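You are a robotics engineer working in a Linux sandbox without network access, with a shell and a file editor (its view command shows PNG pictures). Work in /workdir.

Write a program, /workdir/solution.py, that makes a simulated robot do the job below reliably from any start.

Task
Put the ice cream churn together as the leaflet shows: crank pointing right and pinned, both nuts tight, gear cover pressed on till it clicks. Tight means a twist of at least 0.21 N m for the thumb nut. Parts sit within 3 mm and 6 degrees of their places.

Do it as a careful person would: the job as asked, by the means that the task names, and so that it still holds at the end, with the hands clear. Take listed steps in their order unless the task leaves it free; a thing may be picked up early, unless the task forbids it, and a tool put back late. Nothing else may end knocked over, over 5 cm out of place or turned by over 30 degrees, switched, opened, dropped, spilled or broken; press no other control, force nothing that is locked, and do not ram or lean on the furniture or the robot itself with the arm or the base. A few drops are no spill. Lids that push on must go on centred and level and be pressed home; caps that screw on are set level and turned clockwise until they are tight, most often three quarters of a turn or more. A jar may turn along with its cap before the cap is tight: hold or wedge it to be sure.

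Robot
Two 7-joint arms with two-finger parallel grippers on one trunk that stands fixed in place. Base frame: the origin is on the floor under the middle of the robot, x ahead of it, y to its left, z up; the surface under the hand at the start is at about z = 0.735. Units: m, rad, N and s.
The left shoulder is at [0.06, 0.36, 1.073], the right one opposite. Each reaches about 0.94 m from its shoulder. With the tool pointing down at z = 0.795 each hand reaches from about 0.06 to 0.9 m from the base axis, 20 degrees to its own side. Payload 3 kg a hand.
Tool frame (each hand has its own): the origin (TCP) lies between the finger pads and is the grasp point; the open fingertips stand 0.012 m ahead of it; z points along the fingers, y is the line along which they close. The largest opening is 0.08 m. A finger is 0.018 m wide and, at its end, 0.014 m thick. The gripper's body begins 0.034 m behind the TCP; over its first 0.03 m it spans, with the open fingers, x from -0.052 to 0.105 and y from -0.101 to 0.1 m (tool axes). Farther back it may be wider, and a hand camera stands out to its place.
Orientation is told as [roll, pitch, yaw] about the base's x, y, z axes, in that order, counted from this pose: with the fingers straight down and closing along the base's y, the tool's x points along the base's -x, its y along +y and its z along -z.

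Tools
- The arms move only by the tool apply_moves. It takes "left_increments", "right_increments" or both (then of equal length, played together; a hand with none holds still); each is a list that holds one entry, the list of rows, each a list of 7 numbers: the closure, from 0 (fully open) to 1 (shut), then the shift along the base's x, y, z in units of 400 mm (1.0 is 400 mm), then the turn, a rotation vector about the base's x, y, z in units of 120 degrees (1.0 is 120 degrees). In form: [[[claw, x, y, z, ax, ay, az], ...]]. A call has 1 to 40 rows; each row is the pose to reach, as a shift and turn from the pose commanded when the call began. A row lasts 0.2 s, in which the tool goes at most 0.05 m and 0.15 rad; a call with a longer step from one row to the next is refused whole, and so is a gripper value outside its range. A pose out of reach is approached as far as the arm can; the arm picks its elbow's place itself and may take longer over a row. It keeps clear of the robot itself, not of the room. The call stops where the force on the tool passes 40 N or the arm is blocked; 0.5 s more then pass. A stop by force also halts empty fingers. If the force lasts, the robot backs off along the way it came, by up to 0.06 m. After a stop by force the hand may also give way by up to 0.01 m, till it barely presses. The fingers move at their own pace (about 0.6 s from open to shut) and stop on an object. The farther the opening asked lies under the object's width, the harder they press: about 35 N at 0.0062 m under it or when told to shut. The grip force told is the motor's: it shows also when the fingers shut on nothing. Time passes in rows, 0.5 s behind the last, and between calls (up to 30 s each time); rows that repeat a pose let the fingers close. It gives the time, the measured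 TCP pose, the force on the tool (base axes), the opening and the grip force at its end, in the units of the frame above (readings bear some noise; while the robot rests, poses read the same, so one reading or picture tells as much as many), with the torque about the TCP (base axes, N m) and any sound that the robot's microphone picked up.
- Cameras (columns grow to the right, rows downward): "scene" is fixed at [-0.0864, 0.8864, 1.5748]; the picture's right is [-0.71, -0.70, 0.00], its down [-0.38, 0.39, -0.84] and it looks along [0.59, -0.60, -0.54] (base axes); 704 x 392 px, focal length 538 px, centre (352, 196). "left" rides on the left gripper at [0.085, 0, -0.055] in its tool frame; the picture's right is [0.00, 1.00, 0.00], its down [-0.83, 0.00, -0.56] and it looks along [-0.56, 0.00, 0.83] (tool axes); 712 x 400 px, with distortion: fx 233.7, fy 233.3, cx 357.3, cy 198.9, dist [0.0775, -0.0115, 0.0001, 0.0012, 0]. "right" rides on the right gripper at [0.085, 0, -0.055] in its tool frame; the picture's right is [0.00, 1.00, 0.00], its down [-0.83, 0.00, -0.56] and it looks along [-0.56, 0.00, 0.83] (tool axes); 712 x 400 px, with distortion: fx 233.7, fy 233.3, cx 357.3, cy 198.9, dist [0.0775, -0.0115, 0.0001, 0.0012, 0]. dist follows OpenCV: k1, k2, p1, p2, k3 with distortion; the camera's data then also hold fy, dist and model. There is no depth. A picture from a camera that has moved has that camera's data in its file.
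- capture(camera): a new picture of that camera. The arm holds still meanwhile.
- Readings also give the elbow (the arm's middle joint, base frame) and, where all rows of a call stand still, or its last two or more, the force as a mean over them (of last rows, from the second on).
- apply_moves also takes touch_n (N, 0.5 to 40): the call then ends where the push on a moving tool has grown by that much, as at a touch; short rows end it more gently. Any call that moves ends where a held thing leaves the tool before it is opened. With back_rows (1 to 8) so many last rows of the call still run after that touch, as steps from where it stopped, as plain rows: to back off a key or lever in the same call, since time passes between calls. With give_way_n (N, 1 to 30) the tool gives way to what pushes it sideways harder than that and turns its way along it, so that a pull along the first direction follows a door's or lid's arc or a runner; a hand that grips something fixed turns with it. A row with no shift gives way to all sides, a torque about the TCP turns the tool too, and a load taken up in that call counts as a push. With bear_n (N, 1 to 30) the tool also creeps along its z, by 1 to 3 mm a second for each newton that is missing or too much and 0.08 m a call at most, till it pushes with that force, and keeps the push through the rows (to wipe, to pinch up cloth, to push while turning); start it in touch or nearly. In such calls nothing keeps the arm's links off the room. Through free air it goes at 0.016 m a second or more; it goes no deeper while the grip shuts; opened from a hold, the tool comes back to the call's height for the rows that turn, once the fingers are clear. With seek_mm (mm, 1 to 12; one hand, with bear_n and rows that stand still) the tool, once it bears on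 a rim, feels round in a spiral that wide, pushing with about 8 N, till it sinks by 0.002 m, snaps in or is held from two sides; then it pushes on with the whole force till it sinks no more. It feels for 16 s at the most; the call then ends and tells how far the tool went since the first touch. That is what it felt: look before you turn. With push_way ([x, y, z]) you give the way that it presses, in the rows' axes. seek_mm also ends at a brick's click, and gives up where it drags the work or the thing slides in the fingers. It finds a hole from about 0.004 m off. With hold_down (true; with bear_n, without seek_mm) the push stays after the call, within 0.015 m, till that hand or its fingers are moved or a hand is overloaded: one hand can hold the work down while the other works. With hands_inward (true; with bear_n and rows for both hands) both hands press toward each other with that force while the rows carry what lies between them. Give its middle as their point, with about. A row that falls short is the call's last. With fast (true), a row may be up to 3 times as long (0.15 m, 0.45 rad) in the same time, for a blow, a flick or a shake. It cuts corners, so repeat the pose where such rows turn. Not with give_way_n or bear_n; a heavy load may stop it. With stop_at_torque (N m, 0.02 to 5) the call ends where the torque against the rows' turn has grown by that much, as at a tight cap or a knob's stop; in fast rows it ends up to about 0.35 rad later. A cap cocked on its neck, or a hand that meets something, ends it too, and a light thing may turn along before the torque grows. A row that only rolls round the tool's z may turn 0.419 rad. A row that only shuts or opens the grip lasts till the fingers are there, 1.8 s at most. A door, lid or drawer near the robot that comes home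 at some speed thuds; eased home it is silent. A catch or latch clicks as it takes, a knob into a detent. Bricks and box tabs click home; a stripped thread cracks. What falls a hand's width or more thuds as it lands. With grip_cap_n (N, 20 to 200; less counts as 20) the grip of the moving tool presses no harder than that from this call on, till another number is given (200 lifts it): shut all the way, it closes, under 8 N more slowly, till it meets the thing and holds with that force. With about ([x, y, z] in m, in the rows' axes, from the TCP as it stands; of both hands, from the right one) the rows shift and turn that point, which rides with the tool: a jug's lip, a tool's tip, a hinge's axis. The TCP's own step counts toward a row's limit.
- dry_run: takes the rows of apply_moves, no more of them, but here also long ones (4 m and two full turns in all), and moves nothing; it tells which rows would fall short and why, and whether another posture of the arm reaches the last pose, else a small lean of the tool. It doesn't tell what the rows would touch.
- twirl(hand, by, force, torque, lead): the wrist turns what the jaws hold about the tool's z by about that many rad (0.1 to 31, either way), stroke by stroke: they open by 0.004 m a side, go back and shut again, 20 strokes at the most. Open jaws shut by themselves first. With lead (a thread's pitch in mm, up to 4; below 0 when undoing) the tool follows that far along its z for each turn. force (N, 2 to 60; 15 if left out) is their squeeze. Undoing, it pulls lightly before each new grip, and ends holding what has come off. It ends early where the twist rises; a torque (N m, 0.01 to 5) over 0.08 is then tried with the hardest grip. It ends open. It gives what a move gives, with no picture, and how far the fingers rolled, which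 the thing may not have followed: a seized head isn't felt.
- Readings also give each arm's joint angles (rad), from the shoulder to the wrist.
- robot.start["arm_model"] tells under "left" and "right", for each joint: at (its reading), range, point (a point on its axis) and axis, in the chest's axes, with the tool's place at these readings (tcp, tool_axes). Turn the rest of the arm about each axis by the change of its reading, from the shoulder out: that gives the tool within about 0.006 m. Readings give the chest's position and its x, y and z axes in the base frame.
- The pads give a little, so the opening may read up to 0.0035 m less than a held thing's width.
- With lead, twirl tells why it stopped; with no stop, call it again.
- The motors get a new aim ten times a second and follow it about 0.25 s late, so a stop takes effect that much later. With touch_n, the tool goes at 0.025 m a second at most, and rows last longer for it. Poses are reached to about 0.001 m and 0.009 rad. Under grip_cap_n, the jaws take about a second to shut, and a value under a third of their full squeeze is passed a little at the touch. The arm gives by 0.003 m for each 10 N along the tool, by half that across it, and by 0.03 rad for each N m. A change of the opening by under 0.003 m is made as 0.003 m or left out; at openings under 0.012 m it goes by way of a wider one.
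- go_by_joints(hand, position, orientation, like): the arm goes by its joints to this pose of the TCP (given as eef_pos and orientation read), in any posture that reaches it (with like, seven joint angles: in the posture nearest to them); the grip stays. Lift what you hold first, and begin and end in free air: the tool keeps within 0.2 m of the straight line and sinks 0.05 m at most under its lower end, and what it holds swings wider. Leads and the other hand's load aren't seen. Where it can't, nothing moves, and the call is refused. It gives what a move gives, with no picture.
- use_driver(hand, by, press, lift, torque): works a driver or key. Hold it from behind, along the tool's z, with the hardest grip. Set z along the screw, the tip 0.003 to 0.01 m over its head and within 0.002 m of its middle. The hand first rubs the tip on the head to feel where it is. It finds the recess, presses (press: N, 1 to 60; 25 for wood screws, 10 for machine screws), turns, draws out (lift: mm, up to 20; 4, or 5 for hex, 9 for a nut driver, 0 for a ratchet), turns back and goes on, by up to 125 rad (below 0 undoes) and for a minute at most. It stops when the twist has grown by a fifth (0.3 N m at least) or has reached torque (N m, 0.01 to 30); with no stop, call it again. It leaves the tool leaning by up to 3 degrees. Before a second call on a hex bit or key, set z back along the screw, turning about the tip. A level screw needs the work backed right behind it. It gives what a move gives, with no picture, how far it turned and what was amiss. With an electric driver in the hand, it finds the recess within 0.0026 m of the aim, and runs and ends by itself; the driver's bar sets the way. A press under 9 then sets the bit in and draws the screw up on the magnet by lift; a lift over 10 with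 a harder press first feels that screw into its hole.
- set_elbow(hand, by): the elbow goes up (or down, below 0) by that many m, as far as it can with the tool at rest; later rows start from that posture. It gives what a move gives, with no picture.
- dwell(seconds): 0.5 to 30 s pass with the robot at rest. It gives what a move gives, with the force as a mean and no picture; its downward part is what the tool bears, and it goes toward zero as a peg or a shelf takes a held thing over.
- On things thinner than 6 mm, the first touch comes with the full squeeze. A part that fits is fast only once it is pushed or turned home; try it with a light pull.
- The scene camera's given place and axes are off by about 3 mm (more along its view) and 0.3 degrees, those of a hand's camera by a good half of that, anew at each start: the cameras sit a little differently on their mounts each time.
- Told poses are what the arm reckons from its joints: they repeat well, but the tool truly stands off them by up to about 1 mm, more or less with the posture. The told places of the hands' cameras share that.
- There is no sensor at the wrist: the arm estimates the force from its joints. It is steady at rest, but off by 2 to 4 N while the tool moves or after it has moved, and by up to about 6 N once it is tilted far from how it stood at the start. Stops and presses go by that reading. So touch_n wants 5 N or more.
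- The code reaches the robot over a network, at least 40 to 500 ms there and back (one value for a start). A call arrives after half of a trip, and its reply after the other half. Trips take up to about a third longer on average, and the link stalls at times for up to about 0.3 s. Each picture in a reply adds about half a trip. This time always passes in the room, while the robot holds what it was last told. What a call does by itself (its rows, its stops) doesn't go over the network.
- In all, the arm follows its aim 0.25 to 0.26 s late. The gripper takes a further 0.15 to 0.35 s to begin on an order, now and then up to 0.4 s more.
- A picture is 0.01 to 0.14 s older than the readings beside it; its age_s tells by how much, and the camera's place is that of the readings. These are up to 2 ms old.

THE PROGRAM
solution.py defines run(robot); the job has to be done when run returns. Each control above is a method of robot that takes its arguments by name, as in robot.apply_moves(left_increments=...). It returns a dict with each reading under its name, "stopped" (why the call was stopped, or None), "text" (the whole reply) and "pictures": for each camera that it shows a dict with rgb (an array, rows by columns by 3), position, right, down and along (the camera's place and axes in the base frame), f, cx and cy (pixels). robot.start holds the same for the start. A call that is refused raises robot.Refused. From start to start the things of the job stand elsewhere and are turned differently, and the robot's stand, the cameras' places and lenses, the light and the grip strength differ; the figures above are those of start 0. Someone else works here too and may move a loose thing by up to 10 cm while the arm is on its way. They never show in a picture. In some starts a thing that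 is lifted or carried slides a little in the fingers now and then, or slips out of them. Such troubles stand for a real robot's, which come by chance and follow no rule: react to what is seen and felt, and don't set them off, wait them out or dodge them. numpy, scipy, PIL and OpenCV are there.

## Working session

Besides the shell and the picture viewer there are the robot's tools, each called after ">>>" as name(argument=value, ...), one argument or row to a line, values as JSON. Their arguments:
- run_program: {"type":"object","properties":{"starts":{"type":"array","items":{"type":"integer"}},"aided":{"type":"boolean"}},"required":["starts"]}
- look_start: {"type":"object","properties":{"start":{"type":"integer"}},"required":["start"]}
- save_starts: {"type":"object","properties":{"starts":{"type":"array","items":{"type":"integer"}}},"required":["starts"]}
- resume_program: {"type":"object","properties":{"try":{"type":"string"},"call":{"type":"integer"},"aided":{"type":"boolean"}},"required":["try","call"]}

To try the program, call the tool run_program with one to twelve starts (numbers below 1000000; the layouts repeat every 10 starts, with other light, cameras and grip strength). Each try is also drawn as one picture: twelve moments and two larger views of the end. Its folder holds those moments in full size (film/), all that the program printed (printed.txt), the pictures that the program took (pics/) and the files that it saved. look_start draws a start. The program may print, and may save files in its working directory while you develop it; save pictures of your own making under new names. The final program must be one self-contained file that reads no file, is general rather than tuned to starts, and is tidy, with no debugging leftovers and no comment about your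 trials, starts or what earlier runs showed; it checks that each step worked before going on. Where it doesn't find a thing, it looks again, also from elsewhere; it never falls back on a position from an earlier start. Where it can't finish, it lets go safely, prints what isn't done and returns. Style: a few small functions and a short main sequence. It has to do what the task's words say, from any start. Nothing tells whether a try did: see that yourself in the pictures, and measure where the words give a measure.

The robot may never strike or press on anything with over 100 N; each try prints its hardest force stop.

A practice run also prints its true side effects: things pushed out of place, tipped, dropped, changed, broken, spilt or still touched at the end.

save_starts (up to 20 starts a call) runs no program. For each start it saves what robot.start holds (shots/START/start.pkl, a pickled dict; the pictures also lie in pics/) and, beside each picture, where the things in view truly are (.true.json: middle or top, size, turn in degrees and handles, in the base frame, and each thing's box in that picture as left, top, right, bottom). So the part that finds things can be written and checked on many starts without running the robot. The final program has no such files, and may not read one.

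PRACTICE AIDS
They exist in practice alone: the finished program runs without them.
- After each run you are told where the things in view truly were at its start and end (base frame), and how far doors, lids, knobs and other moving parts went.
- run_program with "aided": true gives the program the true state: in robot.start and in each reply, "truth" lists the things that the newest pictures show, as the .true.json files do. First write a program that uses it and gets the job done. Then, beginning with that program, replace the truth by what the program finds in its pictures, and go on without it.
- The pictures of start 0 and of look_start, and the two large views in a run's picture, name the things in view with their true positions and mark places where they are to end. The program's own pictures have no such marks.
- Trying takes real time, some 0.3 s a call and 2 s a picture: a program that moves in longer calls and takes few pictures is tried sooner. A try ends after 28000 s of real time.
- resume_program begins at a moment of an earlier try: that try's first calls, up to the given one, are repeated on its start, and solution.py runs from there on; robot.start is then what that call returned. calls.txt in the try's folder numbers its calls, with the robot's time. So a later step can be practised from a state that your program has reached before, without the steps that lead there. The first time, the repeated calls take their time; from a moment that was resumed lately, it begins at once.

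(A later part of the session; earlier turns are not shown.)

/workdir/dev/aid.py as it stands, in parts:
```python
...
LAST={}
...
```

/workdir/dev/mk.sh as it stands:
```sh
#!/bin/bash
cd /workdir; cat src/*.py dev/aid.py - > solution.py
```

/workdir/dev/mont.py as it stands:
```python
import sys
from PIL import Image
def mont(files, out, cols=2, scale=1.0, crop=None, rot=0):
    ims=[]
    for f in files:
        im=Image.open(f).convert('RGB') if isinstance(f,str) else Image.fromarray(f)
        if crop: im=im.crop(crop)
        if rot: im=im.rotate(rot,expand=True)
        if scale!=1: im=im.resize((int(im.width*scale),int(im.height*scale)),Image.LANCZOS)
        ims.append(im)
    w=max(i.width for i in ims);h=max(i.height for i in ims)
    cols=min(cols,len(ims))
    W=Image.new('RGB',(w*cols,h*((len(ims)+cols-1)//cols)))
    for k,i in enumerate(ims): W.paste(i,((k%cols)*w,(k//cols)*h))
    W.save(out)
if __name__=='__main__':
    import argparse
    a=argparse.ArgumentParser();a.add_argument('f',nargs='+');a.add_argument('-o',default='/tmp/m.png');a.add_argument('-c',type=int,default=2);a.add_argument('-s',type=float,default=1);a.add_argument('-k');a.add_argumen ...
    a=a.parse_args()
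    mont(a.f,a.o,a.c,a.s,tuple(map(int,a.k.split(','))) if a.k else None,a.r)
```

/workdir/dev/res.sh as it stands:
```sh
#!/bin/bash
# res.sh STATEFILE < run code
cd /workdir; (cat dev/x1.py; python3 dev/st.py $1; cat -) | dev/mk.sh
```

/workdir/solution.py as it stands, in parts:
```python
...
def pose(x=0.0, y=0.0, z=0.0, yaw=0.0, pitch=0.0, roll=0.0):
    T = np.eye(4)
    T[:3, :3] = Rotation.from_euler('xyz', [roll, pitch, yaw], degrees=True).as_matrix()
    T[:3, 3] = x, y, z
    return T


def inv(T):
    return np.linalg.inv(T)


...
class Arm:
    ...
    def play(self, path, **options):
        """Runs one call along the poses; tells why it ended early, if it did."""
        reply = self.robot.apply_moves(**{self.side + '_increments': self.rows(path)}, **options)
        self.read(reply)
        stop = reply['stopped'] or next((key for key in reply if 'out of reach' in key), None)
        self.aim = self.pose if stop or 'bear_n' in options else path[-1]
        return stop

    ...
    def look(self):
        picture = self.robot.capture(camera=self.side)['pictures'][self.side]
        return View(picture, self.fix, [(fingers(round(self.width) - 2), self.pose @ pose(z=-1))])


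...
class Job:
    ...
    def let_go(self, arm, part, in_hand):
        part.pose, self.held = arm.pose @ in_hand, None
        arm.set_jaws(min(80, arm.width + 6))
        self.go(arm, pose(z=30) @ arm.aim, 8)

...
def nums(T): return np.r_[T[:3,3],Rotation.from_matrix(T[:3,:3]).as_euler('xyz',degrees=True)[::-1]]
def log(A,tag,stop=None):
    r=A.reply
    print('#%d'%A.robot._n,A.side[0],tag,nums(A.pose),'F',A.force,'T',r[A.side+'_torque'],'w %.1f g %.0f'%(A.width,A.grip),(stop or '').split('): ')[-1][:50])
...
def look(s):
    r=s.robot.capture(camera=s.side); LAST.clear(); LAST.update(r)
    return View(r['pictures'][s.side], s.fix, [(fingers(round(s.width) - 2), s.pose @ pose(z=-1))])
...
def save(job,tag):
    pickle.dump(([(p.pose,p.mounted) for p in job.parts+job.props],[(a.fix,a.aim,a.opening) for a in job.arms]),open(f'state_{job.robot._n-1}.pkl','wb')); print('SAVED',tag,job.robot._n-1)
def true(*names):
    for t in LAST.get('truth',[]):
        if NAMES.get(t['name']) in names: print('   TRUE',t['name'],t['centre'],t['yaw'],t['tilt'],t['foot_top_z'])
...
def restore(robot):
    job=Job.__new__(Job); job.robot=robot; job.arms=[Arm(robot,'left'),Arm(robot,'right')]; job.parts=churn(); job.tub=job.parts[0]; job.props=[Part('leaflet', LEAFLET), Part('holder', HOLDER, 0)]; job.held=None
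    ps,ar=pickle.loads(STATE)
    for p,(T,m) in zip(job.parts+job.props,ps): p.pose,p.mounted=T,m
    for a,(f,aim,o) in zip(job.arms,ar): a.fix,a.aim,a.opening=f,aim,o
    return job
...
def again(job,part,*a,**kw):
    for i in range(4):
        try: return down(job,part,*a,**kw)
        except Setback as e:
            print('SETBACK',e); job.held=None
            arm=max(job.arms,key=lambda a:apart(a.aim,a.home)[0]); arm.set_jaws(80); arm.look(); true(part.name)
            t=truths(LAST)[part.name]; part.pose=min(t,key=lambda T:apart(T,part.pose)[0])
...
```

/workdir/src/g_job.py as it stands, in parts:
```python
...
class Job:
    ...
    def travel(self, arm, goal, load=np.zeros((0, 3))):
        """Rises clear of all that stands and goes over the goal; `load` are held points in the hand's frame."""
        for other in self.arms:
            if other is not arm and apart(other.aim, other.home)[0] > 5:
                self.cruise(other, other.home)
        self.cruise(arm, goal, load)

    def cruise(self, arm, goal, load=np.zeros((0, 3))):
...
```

```bash
cd /workdir; cat dev/aid.py dev/x1.py dev/vt.py dev/st.py dev/shots.py
```

```text
# ---- dev aids
np.set_printoptions(precision=1, suppress=True, linewidth=220)
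NAMES={'churn tub':'tub','cream can':'can','churn dasher':'dasher','can lid':'lid','freezer pack':'pack','gear frame':'frame','drive gear':'gear','churn crank':'crank','crank pin':'pin','thumb nut':'nut','gear cover':'cover'}
OFF={'frame':(30,0),'crank':(30,35),'pack':(10,0)}
def truths(r):
    out={}
    for t in r.get('truth',[]):
        if t['name'] in NAMES:
            n=NAMES[t['name']]; out.setdefault(n,[]).append(pose(t['centre'][0]*1000,t['centre'][1]*1000,t['foot_top_z'][0]*1000,t['yaw']+90)@pose(*OFF.get(n,(0,0))))
    return out
def nums(T): return np.r_[T[:3,3],Rotation.from_matrix(T[:3,:3]).as_euler('xyz',degrees=True)[::-1]]
def log(A,tag,stop=None):
    r=A.reply
    print('#%d'%A.robot._n,A.side[0],tag,nums(A.pose),'F',A.force,'T',r[A.side+'_torque'],'w %.1f g %.0f'%(A.width,A.grip),(stop or '').split('): ')[-1][:50])
def extra(r):
    for k in r:
        if k not in ('text','truth','pictures','stopped','t','arm_model','taken') and not k.startswith(('left_','right_','chest','stop')) and 'joints allow' not in k: print('   >',k,':',r[k])
_read=Arm.read
def read(s,r):
    _read(s,r); extra(r)
Arm.read=read
LAST={}
def look(s):
    r=s.robot.capture(camera=s.side); LAST.clear(); LAST.update(r)
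    return View(r['pictures'][s.side], s.fix, [(fingers(round(s.width) - 2), s.pose @ pose(z=-1))])
Arm.look=look
def survey(s):
    t=truths(s.robot.start)
    for k in t: t[k].sort(key=lambda T:-T[0,3])
    for p in s.parts: p.pose=t[p.name].pop(0)
    s.props[0].pose=pose(925,200,TABLE); s.props[1].pose=s.parts[-1].pose.copy()
Job.survey=survey
def check(s,arm):
    v=arm.look(); t=truths(LAST); bad=[]
    for n in t:
        for T in t[n]:
            ps=[p for p in s.parts if p.name==n]
            if min(apart(T,p.pose)[0] for p in ps)>8:
                p=max([p for p in ps],key=lambda p:min(apart(U,p.pose)[0] for U in t[n])-(999 if p.mounted else 0))
                if not p.mounted or n=='tub': print('MOVED',n,nums(p.pose),nums(T)); p.pose=T; bad.append(n)
    if bad: raise Setback('moved')
    return v
Job.check=check
import pickle
def save(job,tag):
    pickle.dump(([(p.pose,p.mounted) for p in job.parts+job.props],[(a.fix,a.aim,a.opening) for a in job.arms]),open(f'state_{job.robot._n-1}.pkl','wb')); print('SAVED',tag,job.robot._n-1)
def true(*names):
    for t in LAST.get('truth',[]):
        if NAMES.get(t['name']) in names: print('   TRUE',t['name'],t['centre'],t['yaw'],t['tilt'],t['foot_top_z'])
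STATE=None
def restore(robot):
    job=Job.__new__(Job); job.robot=robot; job.arms=[Arm(robot,'left'),Arm(robot,'right')]; job.parts=churn(); job.tub=job.parts[0]; job.props=[Part('leaflet', LEAFLET), Part('holder', HOLDER, 0)]; job.held=None
    ps,ar=pickle.loads(STATE)
    for p,(T,m) in zip(job.parts+job.props,ps): p.pose,p.mounted=T,m
    for a,(f,aim,o) in zip(job.arms,ar): a.fix,a.aim,a.opening=f,aim,o
    return job
def down(job,part,extra_=3,release=True,**kw):
    plan=job.prepare(part); arm=plan.arm
    print('==',part.name,arm.side,nums(plan.grip))
    turn=inv(part.parent.pose@part.seat)@plan.end
    sym=inv(part.pose)@plan.start
    ih=job.take(part,plan); log(arm,'took')
    seat=lambda: part.parent.pose@part.seat@turn
    ih0=ih
    view,ih=job.bring(arm,part,ih,pose(z=22)@seat()@pose(*part.entry))
    print('  in hand',nums(inv(ih0)@ih))
    s0=seat(); q=job.measure_churn([view],seat()[:3,3],130); print('  churn',nums(inv(s0)@seat()),'q %.2f'%q)
    H=seat()@inv(ih)
    if part.name=='crank':
        job.go(arm,seat()@pose(*part.entry)@inv(ih),4); log(arm,'front'); arm.look()
        s=arm.move(seat()@pose(extra_)@inv(ih),1.5,touch_n=7)
    else:
        job.go(arm,pose(z=part.entry[2]+3)@H,4)
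        s=arm.move(pose(z=12)@H,4,touch_n=6) if part.entry[2]>30 else None
        s=s or arm.move(pose(z=-extra_)@H,1.2,touch_n=6)
    log(arm,'down',s); print('  rel seat',nums(inv(seat())@arm.pose@ih))
    if release:
        job.let_go(arm,part,ih); part.mounted=True; arm.look(); true(part.name,'tub')
    return arm,ih,seat
def again(job,part,*a,**kw):
    for i in range(4):
        try: return down(job,part,*a,**kw)
        except Setback as e:
            print('SETBACK',e); job.held=None
            arm=max(job.arms,key=lambda a:apart(a.aim,a.home)[0]); arm.set_jaws(80); arm.look(); true(part.name)
            t=truths(LAST)[part.name]; part.pose=min(t,key=lambda T:apart(T,part.pose)[0])
import sys, json, glob, time, os, pickle
sys.path.insert(0,'/workdir/dev')
from PIL import Image
from mont import mont
for f in sorted(glob.glob('/workdir/src/*.py')): exec(compile(open(f).read(),f,'exec'))
np.set_printoptions(precision=1,suppress=True,linewidth=200)
MOUNT=np.eye(4); MOUNT[:3,:3]=np.array([[0,1,0],[-0.8268,0,-0.5625],[-0.5625,0,0.8268]]).T; MOUNT[:3,3]=[85,0,-55]
def nums(T): return np.r_[T[:3,3],Rotation.from_matrix(T[:3,:3]).as_euler('xyz',degrees=True)[::-1]]
def load(path,fix=pose(),width=80):
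    path=path.replace('.png','')
    d=json.load(open(path+'.json')); d['rgb']=np.array(Image.open(path+'.png').convert('RGB'))
    v=View(d,fix); v.d=d; v.path=path
    if 'scene' not in path:
        v.hand=v.pose@inv(fix)@inv(MOUNT)@np.diag([-1.,1,-1,1]); v.screens=[(fingers(round(width)-2),v.hand@pose(z=-1))]
    return v
def overlay(view,things,S=4,margin=15,others=(),box=None,maxw=700):
    uv=view.project(visible_edges(view,things,others,view.eye,9999)[0]); H,W=view.image.shape[:2]
    if len(uv)==0 and not box: return np.zeros((10,10,3),np.uint8)
    if box: x0,y0,x1,y1=box
    else: x0,y0=np.maximum(uv.min(0)-margin,0).astype(int); x1,y1=np.minimum(uv.max(0)+margin,[W,H]).astype(int)
    S=min(S,maxw/max(x1-x0,y1-y0))
    im=cv2.resize(view.image[y0:y1,x0:x1],None,fx=S,fy=S,interpolation=cv2.INTER_CUBIC).clip(0,255).astype(np.uint8)
    for u in (uv-[x0,y0]+0.5)*S-0.5: cv2.circle(im,tuple(np.round(u*16).astype(int)),12 if S>2 else 7,(255,0,255),-1,cv2.LINE_AA,4)
    return im
NAMES={'churn tub':'tub','cream can':'can','churn dasher':'dasher','can lid':'lid','freezer pack':'pack','gear frame':'frame','drive gear':'gear','churn crank':'crank','crank pin':'pin','thumb nut':'nut','gear cover':'cover','leaflet':'leaflet'}
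OFF={'frame':(30,0),'crank':(30,35),'pack':(10,0),'leaflet':(-96,0)}
def truthpose(t):
    n=NAMES[t['name']]; return n,pose(t['centre'][0]*1000,t['centre'][1]*1000,t['foot_top_z'][0]*1000,t['yaw']+90)@pose(*OFF.get(n,(0,0)))
def startthings(s):
    out={}
    for c in ('scene','left','right'):
        for t in json.load(open(f'/workdir/shots/{s}/pics/000_{c}.true.json'))['things']:
            if t['name'] in NAMES: out[(t['name'],tuple(t['centre']))]=truthpose(t)
    return [list(x) for x in out.values()]
class FakeRobot:
    def __init__(s,n): s.start=pickle.load(open(f'/workdir/shots/{n}/start.pkl','rb'))
import sys; print('STATE=',repr(open(sys.argv[1],'rb').read()))
import sys,glob,re,os
sys.path.insert(0,'/workdir/dev')
from mont import mont
def shots(run):
    d=glob.glob(f'/workdir/runs/{int(run):03d}_*')[0]
    fs=sorted([f for f in glob.glob(d+'/pics/*.png') if not os.path.basename(f).startswith('000')],key=lambda f:int(os.path.basename(f).split('_')[0]))
    return fs
if __name__=='__main__':
    import argparse
    a=argparse.ArgumentParser();a.add_argument('run');a.add_argument('i',nargs='*',type=int);a.add_argument('-c',type=int,default=2);a.add_argument('-s',type=float,default=1);a.add_argument('-k')
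    a=a.parse_args(); fs=shots(a.run)
    if not a.i: print([(i,os.path.basename(f)) for i,f in enumerate(fs)])
    else: mont([fs[i] for i in a.i],'/tmp/m.png',a.c,a.s,tuple(map(int,a.k.split(','))) if a.k else None)
```

View /workdir/start0/pics/000_scene.png

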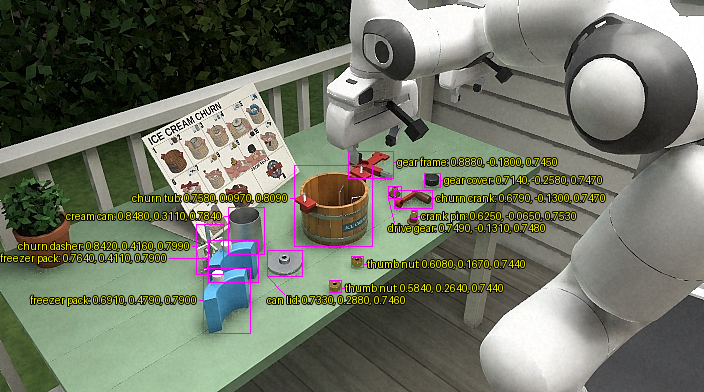

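```bash
cd /workdir; cat dev/mont.py; ls runs/015_start4 runs/016_start4 runs/017_start4; tail -30 runs/015_start4/calls.txt | cut -c1-150; ls runs/005_start8/pics | head -100 | tr '\n' ' '
```

```text
import sys
from PIL import Image
def mont(files, out, cols=2, scale=1.0, crop=None, rot=0):
    ims=[]
    for f in files:
        im=Image.open(f).convert('RGB') if isinstance(f,str) else Image.fromarray(f)
        if crop: im=im.crop(crop)
        if rot: im=im.rotate(rot,expand=True)
        if scale!=1: im=im.resize((int(im.width*scale),int(im.height*scale)),Image.LANCZOS)
        ims.append(im)
    w=max(i.width for i in ims);h=max(i.height for i in ims)
    cols=min(cols,len(ims))
    W=Image.new('RGB',(w*cols,h*((len(ims)+cols-1)//cols)))
    for k,i in enumerate(ims): W.paste(i,((k%cols)*w,(k//cols)*h))
    W.save(out)
if __name__=='__main__':
    import argparse
    a=argparse.ArgumentParser();a.add_argument('f',nargs='+');a.add_argument('-o',default='/tmp/m.png');a.add_argument('-c',type=int,default=2);a.add_argument('-s',type=float,default=1);a.add_argument('-k');a.add_argument('-r',type=int,default=0)
    a=a.parse_args()
    mont(a.f,a.o,a.c,a.s,tuple(map(int,a.k.split(','))) if a.k else None,a.r)
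runs/015_start4:
calls.txt
film
film.png
pics
printed.txt
solution.py
state_126.pkl
state_143.pkl

runs/016_start4:
calls.txt
film
film.png
pics
printed.txt
solution.py
state_25.pkl
state_37.pkl

runs/017_start4:
calls.txt
film
film.png
pics
printed.txt
solution.py
120 246.7 s apply_moves
121 247.1 s capture
122 249.5 s apply_moves
123 255.2 s apply_moves
124 257.2 s apply_moves
125 258.9 s apply_moves
126 259.2 s capture
127 260.7 s apply_moves
128 264.9 s apply_moves
129 267.2 s apply_moves
130 267.6 s capture
131 270.4 s apply_moves
132 270.9 s capture
133 272.6 s apply_moves
134 274.6 s apply_moves
135 276.2 s apply_moves
136 278.1 s apply_moves
137 280.1 s apply_moves
138 282.2 s apply_moves
139 283.3 s apply_moves
140 283.8 s capture
141 286.2 s apply_moves
142 288.6 s apply_moves
143 289.0 s capture
144 332.0 s twirl
145 332.4 s capture
146 384.4 s twirl
147 384.7 s capture
148 437.6 s twirl
149 437.9 s capture
000_left.json 000_left.png 000_right.json 000_right.png 000_scene.json 000_scene.png 003_right.json 003_right.png 005_right.json 005_right.png 009_right.json 009_right.png 011_right.json 011_right.png 015_right.json 015_right.png 017_right.json 017_right.png 021_right.json 021_right.png 023_right.json 023_right.png 026_right.json 026_right.png 029_right.json 029_right.png 031_right.json 031_right.png 034_right.json 034_right.png 038_left.json 038_left.png 041_left.json 041_left.png 044_left.json 044_left.png 047_left.json 047_left.png 050_left.json 050_left.png 053_left.json 053_left.png 055_left.json 055_left.png 057_left.json 057_left.png 060_left.json 060_left.png 062_left.json 062_left.png 064_left.json 064_left.png 070_left.json 070_left.png 072_left.json 072_left.png 074_left.json 074_left.png 078_left.json 078_left.png 
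```

```bash
cd /workdir; cat runs/017_start4/solution.py | tail -32 | cut -c1-200 | grep -v STATE; bash dev/res.sh runs/015_start4/state_126.pkl <<'EOF'
def run(robot):
    job=restore(robot)
    P=job.parts
    arm,ih,seat=again(job,P[9],3)
    save(job,'gear')
    arm,ih,seat=again(job,P[10],3,release=False)
    arm.look(); true('cover','frame','gear')
    save(job,'cover')
    for f in (8,15,25):
        s=arm.play([arm.aim]*6,bear_n=f); log(arm,'bear %d'%f,s); print('  rel seat',nums(inv(seat())@arm.pose@ih))
    job.let_go(arm,P[10],ih); P[10].mounted=True; arm.look(); true('cover','frame','gear')
    save(job,'cover2')
EOF
```

```text
    s0=seat(); q=job.measure_churn([view],seat()[:3,3],130); print('  churn',nums(inv(s0)@seat()),'q %.2f'%q)
    H=seat()@inv(ih)
    if part.name=='crank':
        job.go(arm,seat()@pose(*part.entry)@inv(ih),4); log(arm,'front'); arm.look()
        s=arm.move(seat()@pose(extra_)@inv(ih),1.5,touch_n=7)
    else:
        job.go(arm,pose(z=part.entry[2]+3)@H,4)
        s=arm.move(pose(z=12)@H,4,touch_n=6) if part.entry[2]>30 else None
        s=s or arm.move(pose(z=-extra_)@H,1.2,touch_n=6)
    log(arm,'down',s); print('  rel seat',nums(inv(seat())@arm.pose@ih))
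    if release:
        job.let_go(arm,part,ih); part.mounted=True; arm.look(); true(part.name,'tub')
    return arm,ih,seat
def again(job,part,*a,**kw):
    for i in range(4):
        try: return down(job,part,*a,**kw)
        except Setback as e:
            print('SETBACK',e); job.held=None
            arm=max(job.arms,key=lambda a:apart(a.aim,a.home)[0]); arm.set_jaws(80); arm.look(); true(part.name)
            t=truths(LAST)[part.name]; part.pose=min(t,key=lambda T:apart(T,part.pose)[0])
def run(robot):
    job=restore(robot); P=job.parts; part=P[8]
    plan=job.prepare(part); arm=plan.arm; ih=job.take(part,plan); ih=pose(z=-14.5)
    turn=inv(part.parent.pose@part.seat)@plan.end
    seat=lambda: part.parent.pose@part.seat@turn
    view,_=job.bring(arm,part,ih,pose(z=35)@seat()); job.measure_churn([view],seat()[:3,3],40); print(nums(seat()))
    for off,kw in [((0,0),dict(bear_n=8)),((1.5,0),dict(bear_n=8,give_way_n=1.5)),((0,-1.5),dict(bear_n=8,seek_mm=4)),((2.5,0),dict(bear_n=8,seek_mm=4)),((-2,2),dict(bear_n=10,seek_mm=4))]:
        H=pose(*off)@seat()@inv(ih)
        job.go(arm,pose(z=16)@H,3); s=arm.move(pose(z=7)@H,1,touch_n=6); print(off,'touch',nums(inv(seat())@arm.pose@ih)[:3],arm.force)
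        t0=arm.reply['t']; s=arm.play([arm.aim]*8,**kw); print('  ',kw,nums(inv(seat())@arm.pose@ih),arm.force,'%.0fs'%(arm.reply['t']-t0),s)
        s=arm.shift((0,0,8),step=2); print('   up',arm.force,arm.width,s)
```

>>> resume_program(
  try="015_start4",
  call=126,
  aided=true,
)

```text
start 4: the program ran to its end; ended at 336 s after 39 calls; force stops 0; side effects: none; picture: runs/018_start4/film.png
truly, at the start (base frame, m): churn tub middle [0.759, 0.11, 0.809], turned -93.0 degrees; cream can middle [0.874, 0.291, 0.784], turned -111.0 degrees; churn dasher middle [0.864, 0.406, 0.799], turned -97.0 degrees; can lid middle [0.723, 0.325, 0.746], turned -97.0 degrees; freezer pack middle [0.745, 0.451, 0.79], turned -94.0 degrees; freezer pack middle [0.641, 0.463, 0.79], turned -65.0 degrees; gear frame middle [0.86, -0.161, 0.745], turned -103.0 degrees; drive gear middle [0.706, -0.281, 0.748], turned -108.0 degrees; churn crank middle [0.621, -0.136, 0.747], turned -88.0 degrees; crank pin middle [0.625, -0.065, 0.753], turned -90.0 degrees; thumb nut middle [0.603, 0.309, 0.744], turned -89.0 degrees; thumb nut middle [0.602, 0.237, 0.744], turned -81.0 degrees; gear cover middle [0.62, -0.256, 0.747], turned -70.0 degrees
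truly, at the end (base frame, m): churn tub middle [0.725, 0.085, 0.809], turned -90.0 degrees; cream can middle [0.725, 0.085, 0.798], turned 0.0 degrees; can lid middle [0.726, 0.084, 0.851], turned 165.0 degrees; freezer pack middle [0.775, 0.085, 0.804], turned -90.0 degrees; freezer pack middle [0.674, 0.084, 0.804], turned 90.0 degrees; gear frame middle [0.694, 0.085, 0.873], turned -90.0 degrees; drive gear middle [0.726, 0.085, 0.884], turned -92.0 degrees; churn crank middle [0.621, -0.136, 0.747], turned -88.0 degrees; crank pin middle [0.625, -0.065, 0.753], turned -90.0 degrees; thumb nut middle [0.603, 0.309, 0.744], turned -89.0 degrees; thumb nut middle [0.602, 0.237, 0.744], turned -81.0 degrees; gear cover middle [0.726, 0.085, 0.892], turned -44.0 degrees; leaflet middle [1.093, 0.127, 0.868], turned -88.0 degrees
== gear right [ 0.   0.  27.4 30.  -8.   0. ]
#10 r took [ 705.1 -280.1  787.    15.1   -8.1    0.1] F [-3.5 -0.9 -1.7] T [0.16, -0.49, -0.27] w 17.2 g 44 
  in hand [-0.1  0.2 -0.2 -0.2 -0.6  0.4]
  churn [ 0.2 -0.7 -0.   0.1 -0.   0. ] q 0.59
#16 r down [726.3  84.6 898.4  30.7  -7.8  -0.2] F [-2.3 -1.   1.9] T [0.03, -0.16, 0.08] w 17.2 g 44 the force on the tool changed by as much as was as
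  rel seat [ 0.6  0.7 -0.2 -0.  -0.1  0.2]
   TRUE churn tub [0.725, 0.085, 0.809] -90.0 0 [0.735, 0.883]
   TRUE drive gear [0.726, 0.084, 0.884] -92.0 0 [0.871, 0.897]
SAVED gear 18
== cover right [ 0.   0.  20.4  0.  -8.   0. ]
#27 r took [ 618.9 -256.1  780.3    5.2   -7.7   -0.1] F [-1.  -0.2 -1.3] T [0.01, -0.04, -0.23] w 44.8 g 43 
  in hand [ 0.  -0.4  0.1  0.   1.  -1.2]
  churn [-0.1  0.1  0.   0.  -0.  -0. ] q 0.62
#33 r down [723.1  83.2 901.4  30.6  -8.2   1.1] F [-1.3 -1.2  2. ] T [0.06, -0.11, 0.02] w 44.8 g 44 the force on the tool changed by as much as was as
  rel seat [-0.8  0.3  1.9  0.1  0.4  0.1]
   TRUE gear frame [0.693, 0.084, 0.873] -90.0 0 [0.863, 0.884]
   TRUE drive gear [0.725, 0.084, 0.884] -92.0 0 [0.871, 0.897]
   TRUE gear cover [0.724, 0.084, 0.894] -44.0 1 [0.881, 0.907]
SAVED cover 33
#35 r bear 8 [723.6  83.6 901.1  30.6  -8.3   1. ] F [-3.  -1.6  8.1] T [-0.17, -0.22, -0.02] w 44.8 g 44 
  rel seat [-0.1  0.3  1.6  0.1  0.3 -0.1]
   > heard : snap
#36 r bear 15 [723.9  83.8 899.5  30.7  -8.6   0.6] F [-5.2 -3.8 12.8] T [-0.14, -0.13, -0.08] w 44.8 g 44 
  rel seat [ 0.4  0.2  0.   0.1 -0.  -0.5]
#37 r bear 25 [724.3  84.1 899.4  30.8  -8.8   0.8] F [-13.9  -9.6  23.4] T [-0.1, -0.11, -0.04] w 44.8 g 44 
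  rel seat [ 0.9  0.3 -0.1  0.3 -0.2 -0.2]
   TRUE gear frame [0.694, 0.085, 0.873] -90.0 0 [0.863, 0.884]
   TRUE drive gear [0.726, 0.085, 0.884] -92.0 0 [0.871, 0.897]
   TRUE gear cover [0.726, 0.085, 0.892] -44.0 0 [0.88, 0.905]
SAVED cover2 39
```

```bash
cd /workdir; ls runs/018_start4; bash dev/res.sh runs/018_start4/state_39.pkl <<'EOF'
def run(robot):
    job=restore(robot)
    P=job.parts
    arm,ih,seat=again(job,P[11],3,release=False)
    arm.look(); true('crank','frame','tub')
    save(job,'crank')
    job.let_go(arm,P[11],ih); P[11].mounted=True; arm.look(); true('crank','frame','tub')
    save(job,'crank2')
    arm,ih,seat=again(job,P[12],3)
    save(job,'pin')
    job.cruise(arm,arm.home); robot.capture(camera='scene')
EOF
tail -5 runs/018_start4/calls.txt
```

```text
calls.txt
film
film.png
pics
printed.txt
solution.py
state_18.pkl
state_33.pkl
state_39.pkl
161 329.0 s apply_moves
162 331.1 s apply_moves
163 333.5 s apply_moves
164 335.2 s apply_moves
165 335.5 s capture
```

>>> resume_program(
  try="018_start4",
  call=165,
  aided=true,
)

```text
start 4: the program ran to its end; ended at 427 s after 44 calls; force stops 0; side effects: none; picture: runs/019_start4/film.png
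truly, at the start (base frame, m): churn tub middle [0.759, 0.11, 0.809], turned -93.0 degrees; cream can middle [0.874, 0.291, 0.784], turned -111.0 degrees; churn dasher middle [0.864, 0.406, 0.799], turned -97.0 degrees; can lid middle [0.723, 0.325, 0.746], turned -97.0 degrees; freezer pack middle [0.745, 0.451, 0.79], turned -94.0 degrees; freezer pack middle [0.641, 0.463, 0.79], turned -65.0 degrees; gear frame middle [0.86, -0.161, 0.745], turned -103.0 degrees; drive gear middle [0.706, -0.281, 0.748], turned -108.0 degrees; churn crank middle [0.621, -0.136, 0.747], turned -88.0 degrees; crank pin middle [0.625, -0.065, 0.753], turned -90.0 degrees; thumb nut middle [0.603, 0.309, 0.744], turned -89.0 degrees; thumb nut middle [0.602, 0.237, 0.744], turned -81.0 degrees; gear cover middle [0.62, -0.256, 0.747], turned -70.0 degrees
truly, at the end (base frame, m): churn tub middle [0.725, 0.085, 0.809], turned -90.0 degrees; cream can middle [0.725, 0.085, 0.798], turned 0.0 degrees; can lid middle [0.726, 0.084, 0.851], turned 165.0 degrees; freezer pack middle [0.775, 0.085, 0.804], turned -90.0 degrees; freezer pack middle [0.674, 0.084, 0.804], turned 90.0 degrees; gear frame middle [0.694, 0.085, 0.873], turned -90.0 degrees; churn crank middle [0.624, 0.049, 0.873], turned -90.0 degrees; crank pin middle [0.63, 0.084, 0.88], turned -135.0 degrees; thumb nut middle [0.603, 0.309, 0.744], turned -89.0 degrees; thumb nut middle [0.602, 0.237, 0.744], turned -81.0 degrees; gear cover middle [0.726, 0.085, 0.892], turned -44.0 degrees
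== crank left [ -8.5 -27.   16.  -90.    0.    0. ]
#11 l took [ 644.4 -127.7  776.4  -88.4    0.     0.1] F [ 0.9  1.5 -2.5] T [-0.17, -0.01, -0.16] w 9.6 g 44 
  in hand [ 0.8  0.3  0.1  0.  -0.4  0.1]
  churn [ 1.3  1.1  0.  -0.9  0.   0. ] q 0.53
#17 l front [607.2  57.2 880.8 -90.4  -0.3  -0.1] F [-0.3  2.2  0.2] T [-0.23, -0.07, 0.12] w 9.6 g 44 
#19 l down [646.2  56.3 880.3 -90.   -0.1  -0.2] F [-4.4  2.  -1.5] T [-0.13, 0.01, 0.05] w 9.6 g 44 
  rel seat [ 1.  -0.3 -0.   0.4 -0.1  0. ]
   TRUE churn tub [0.725, 0.085, 0.809] -90.0 0 [0.735, 0.883]
   TRUE gear frame [0.694, 0.085, 0.873] -90.0 0 [0.863, 0.884]
   TRUE churn crank [0.624, 0.049, 0.876] -90.0 0 [0.863, 0.889]
SAVED crank 19
   TRUE churn tub [0.725, 0.085, 0.809] -90.0 0 [0.735, 0.883]
   TRUE gear frame [0.694, 0.085, 0.873] -90.0 0 [0.863, 0.884]
   TRUE churn crank [0.624, 0.049, 0.873] -90.0 4 [0.857, 0.889]
SAVED crank2 22
== pin right [ 0.  0. 37.  0.  0.  0.]
#33 r took [623.9 -67.5 798.   74.8  -0.7  -0.1] F [-0.9  0.1  0.4] T [-0.08, 0.04, -0.22] w 13.2 g 44 
  in hand [-0.7  0.6 -0.1  0.   0.6  0.3]
  churn [-1.3  0.2 -0.   0.6 -0.  -0. ] q 0.55
#39 r down [626.3  83.2 896.6  30.   -1.6  -0.5] F [-3.3 -1.2  2. ] T [0.01, -0.12, 0.06] w 13.2 g 44 
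  rel seat [-0.9  0.1 -2.7  0.  -0.4 -0.1]
   TRUE churn tub [0.725, 0.085, 0.809] -90.0 0 [0.735, 0.883]
   TRUE crank pin [0.63, 0.084, 0.88] -135.0 0 [0.863, 0.898]
SAVED pin 41
```

```bash
cd /workdir; python3 dev/shots.py 19; ls runs/019_start4/film
```

```text
[(0, '203_right.png'), (1, '208_left.png'), (2, '210_left.png'), (3, '220_left.png'), (4, '222_left.png'), (5, '224_left.png'), (6, '227_left.png'), (7, '232_right.png'), (8, '234_right.png'), (9, '243_right.png'), (10, '248_right.png'), (11, '251_scene.png')]
00_259s.png
01_273s.png
02_287s.png
03_304s.png
04_324s.png
05_345s.png
06_345s.png
07_365s.png
08_385s.png
09_406s.png
10_427s.png
11_427s.png
```

View /workdir/runs/019_start4/film.png

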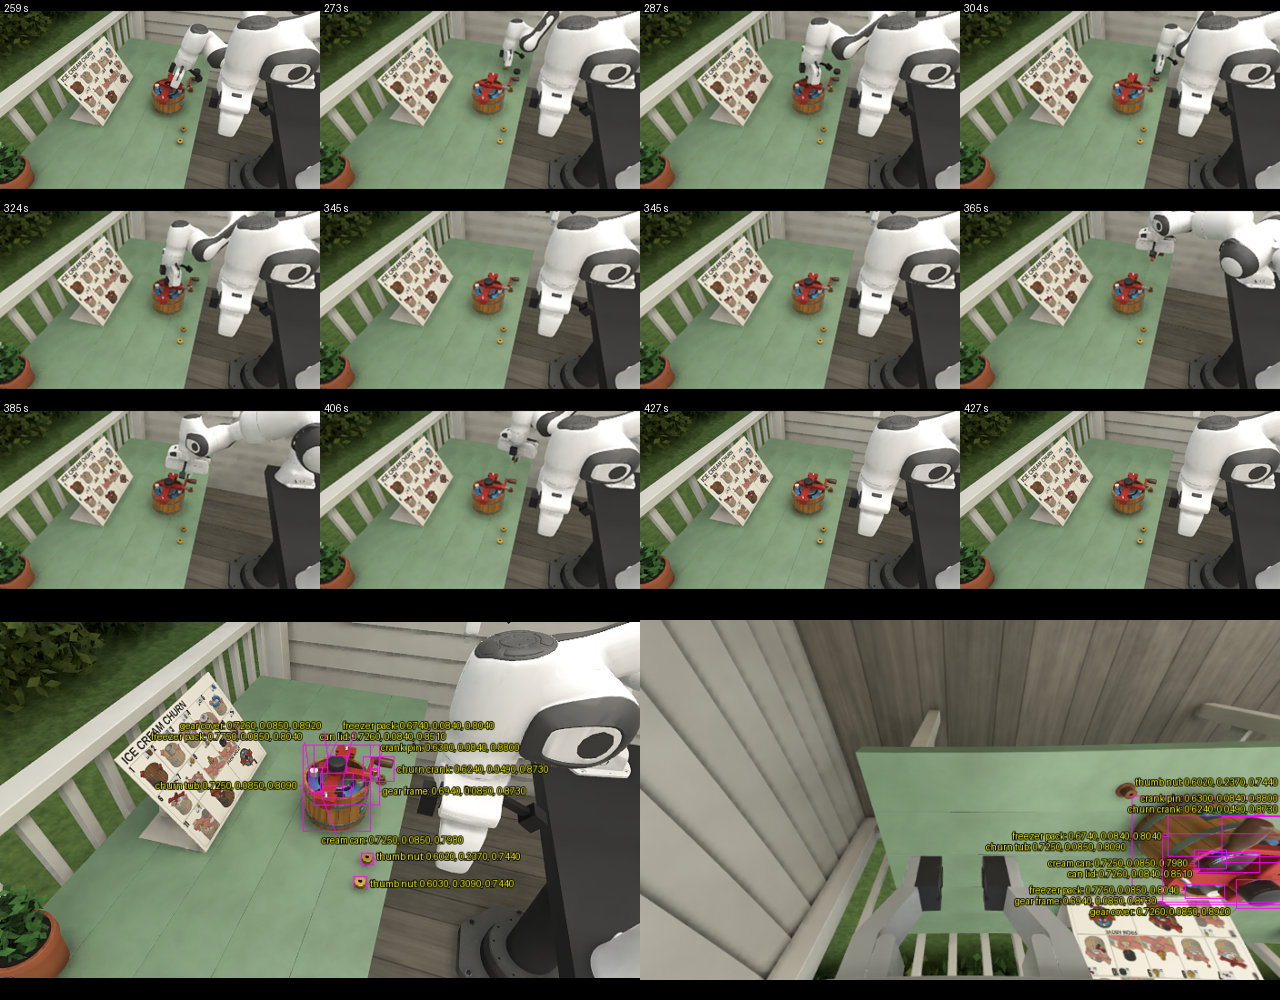

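```bash
cd /workdir; python3 dev/shots.py 19 3 6 9 10
```

```text
(no output)
```

View /tmp/m.png

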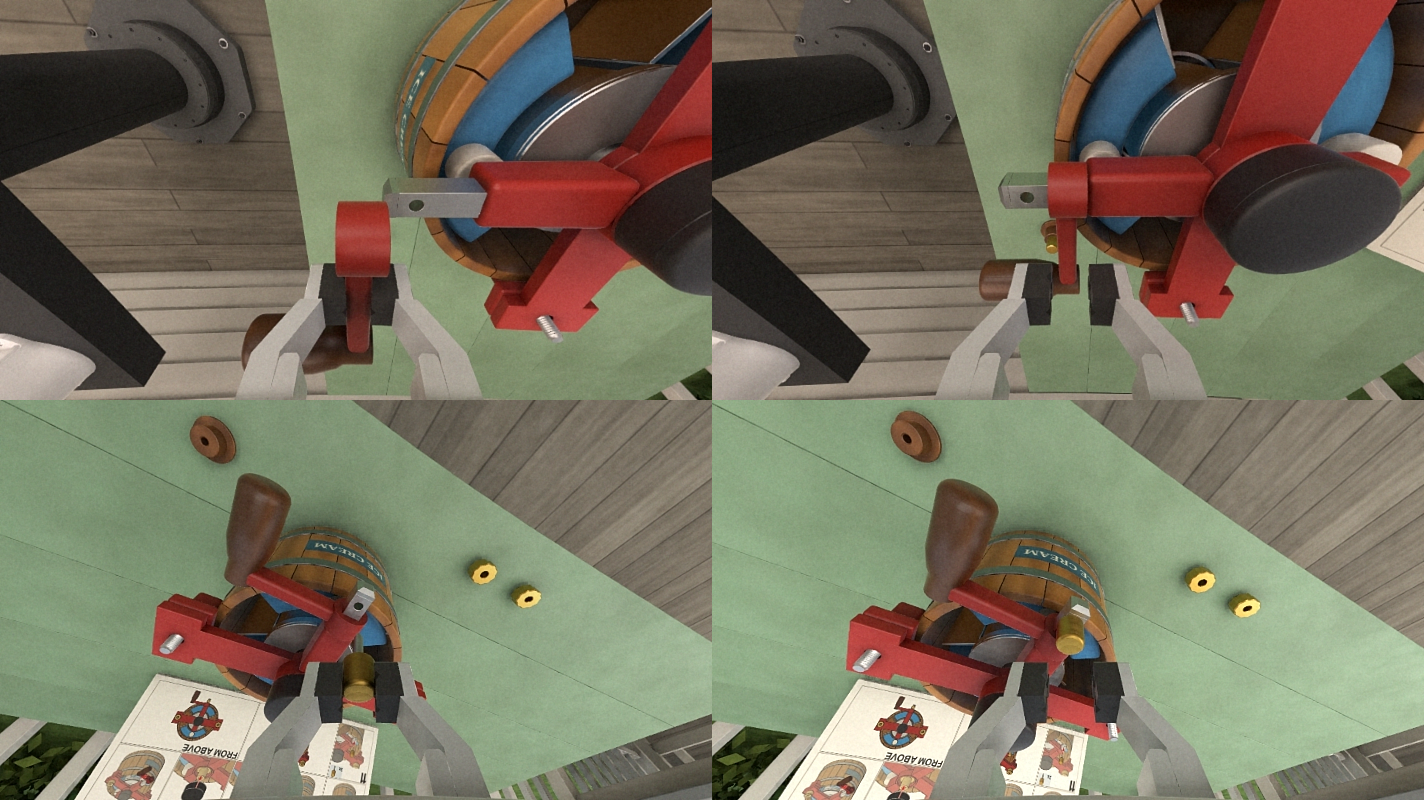

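```bash
cd /workdir
python3 -c "import numpy,cv2,scipy;print(numpy.__version__,cv2.__version__,scipy.__version__)"
bash dev/mk.sh <<'EOF'
def run(robot):
    job=Job(robot); out=[]
    for arm,spots in zip(job.arms,[[(600,400),(790,280)],[(600,-60),(790,-200)]]):
        for x,y in spots:
            job.travel(arm,pose(x,y,1000)); arm.look()
            out.append((arm.side,arm.pose,arm.fix,arm.width,LAST['truth'],LAST['pictures'][arm.side]))
    pickle.dump((out,robot.start),open('survey.pkl','wb'))
EOF
```

```text
2.3.5 4.12.0 1.16.1
```

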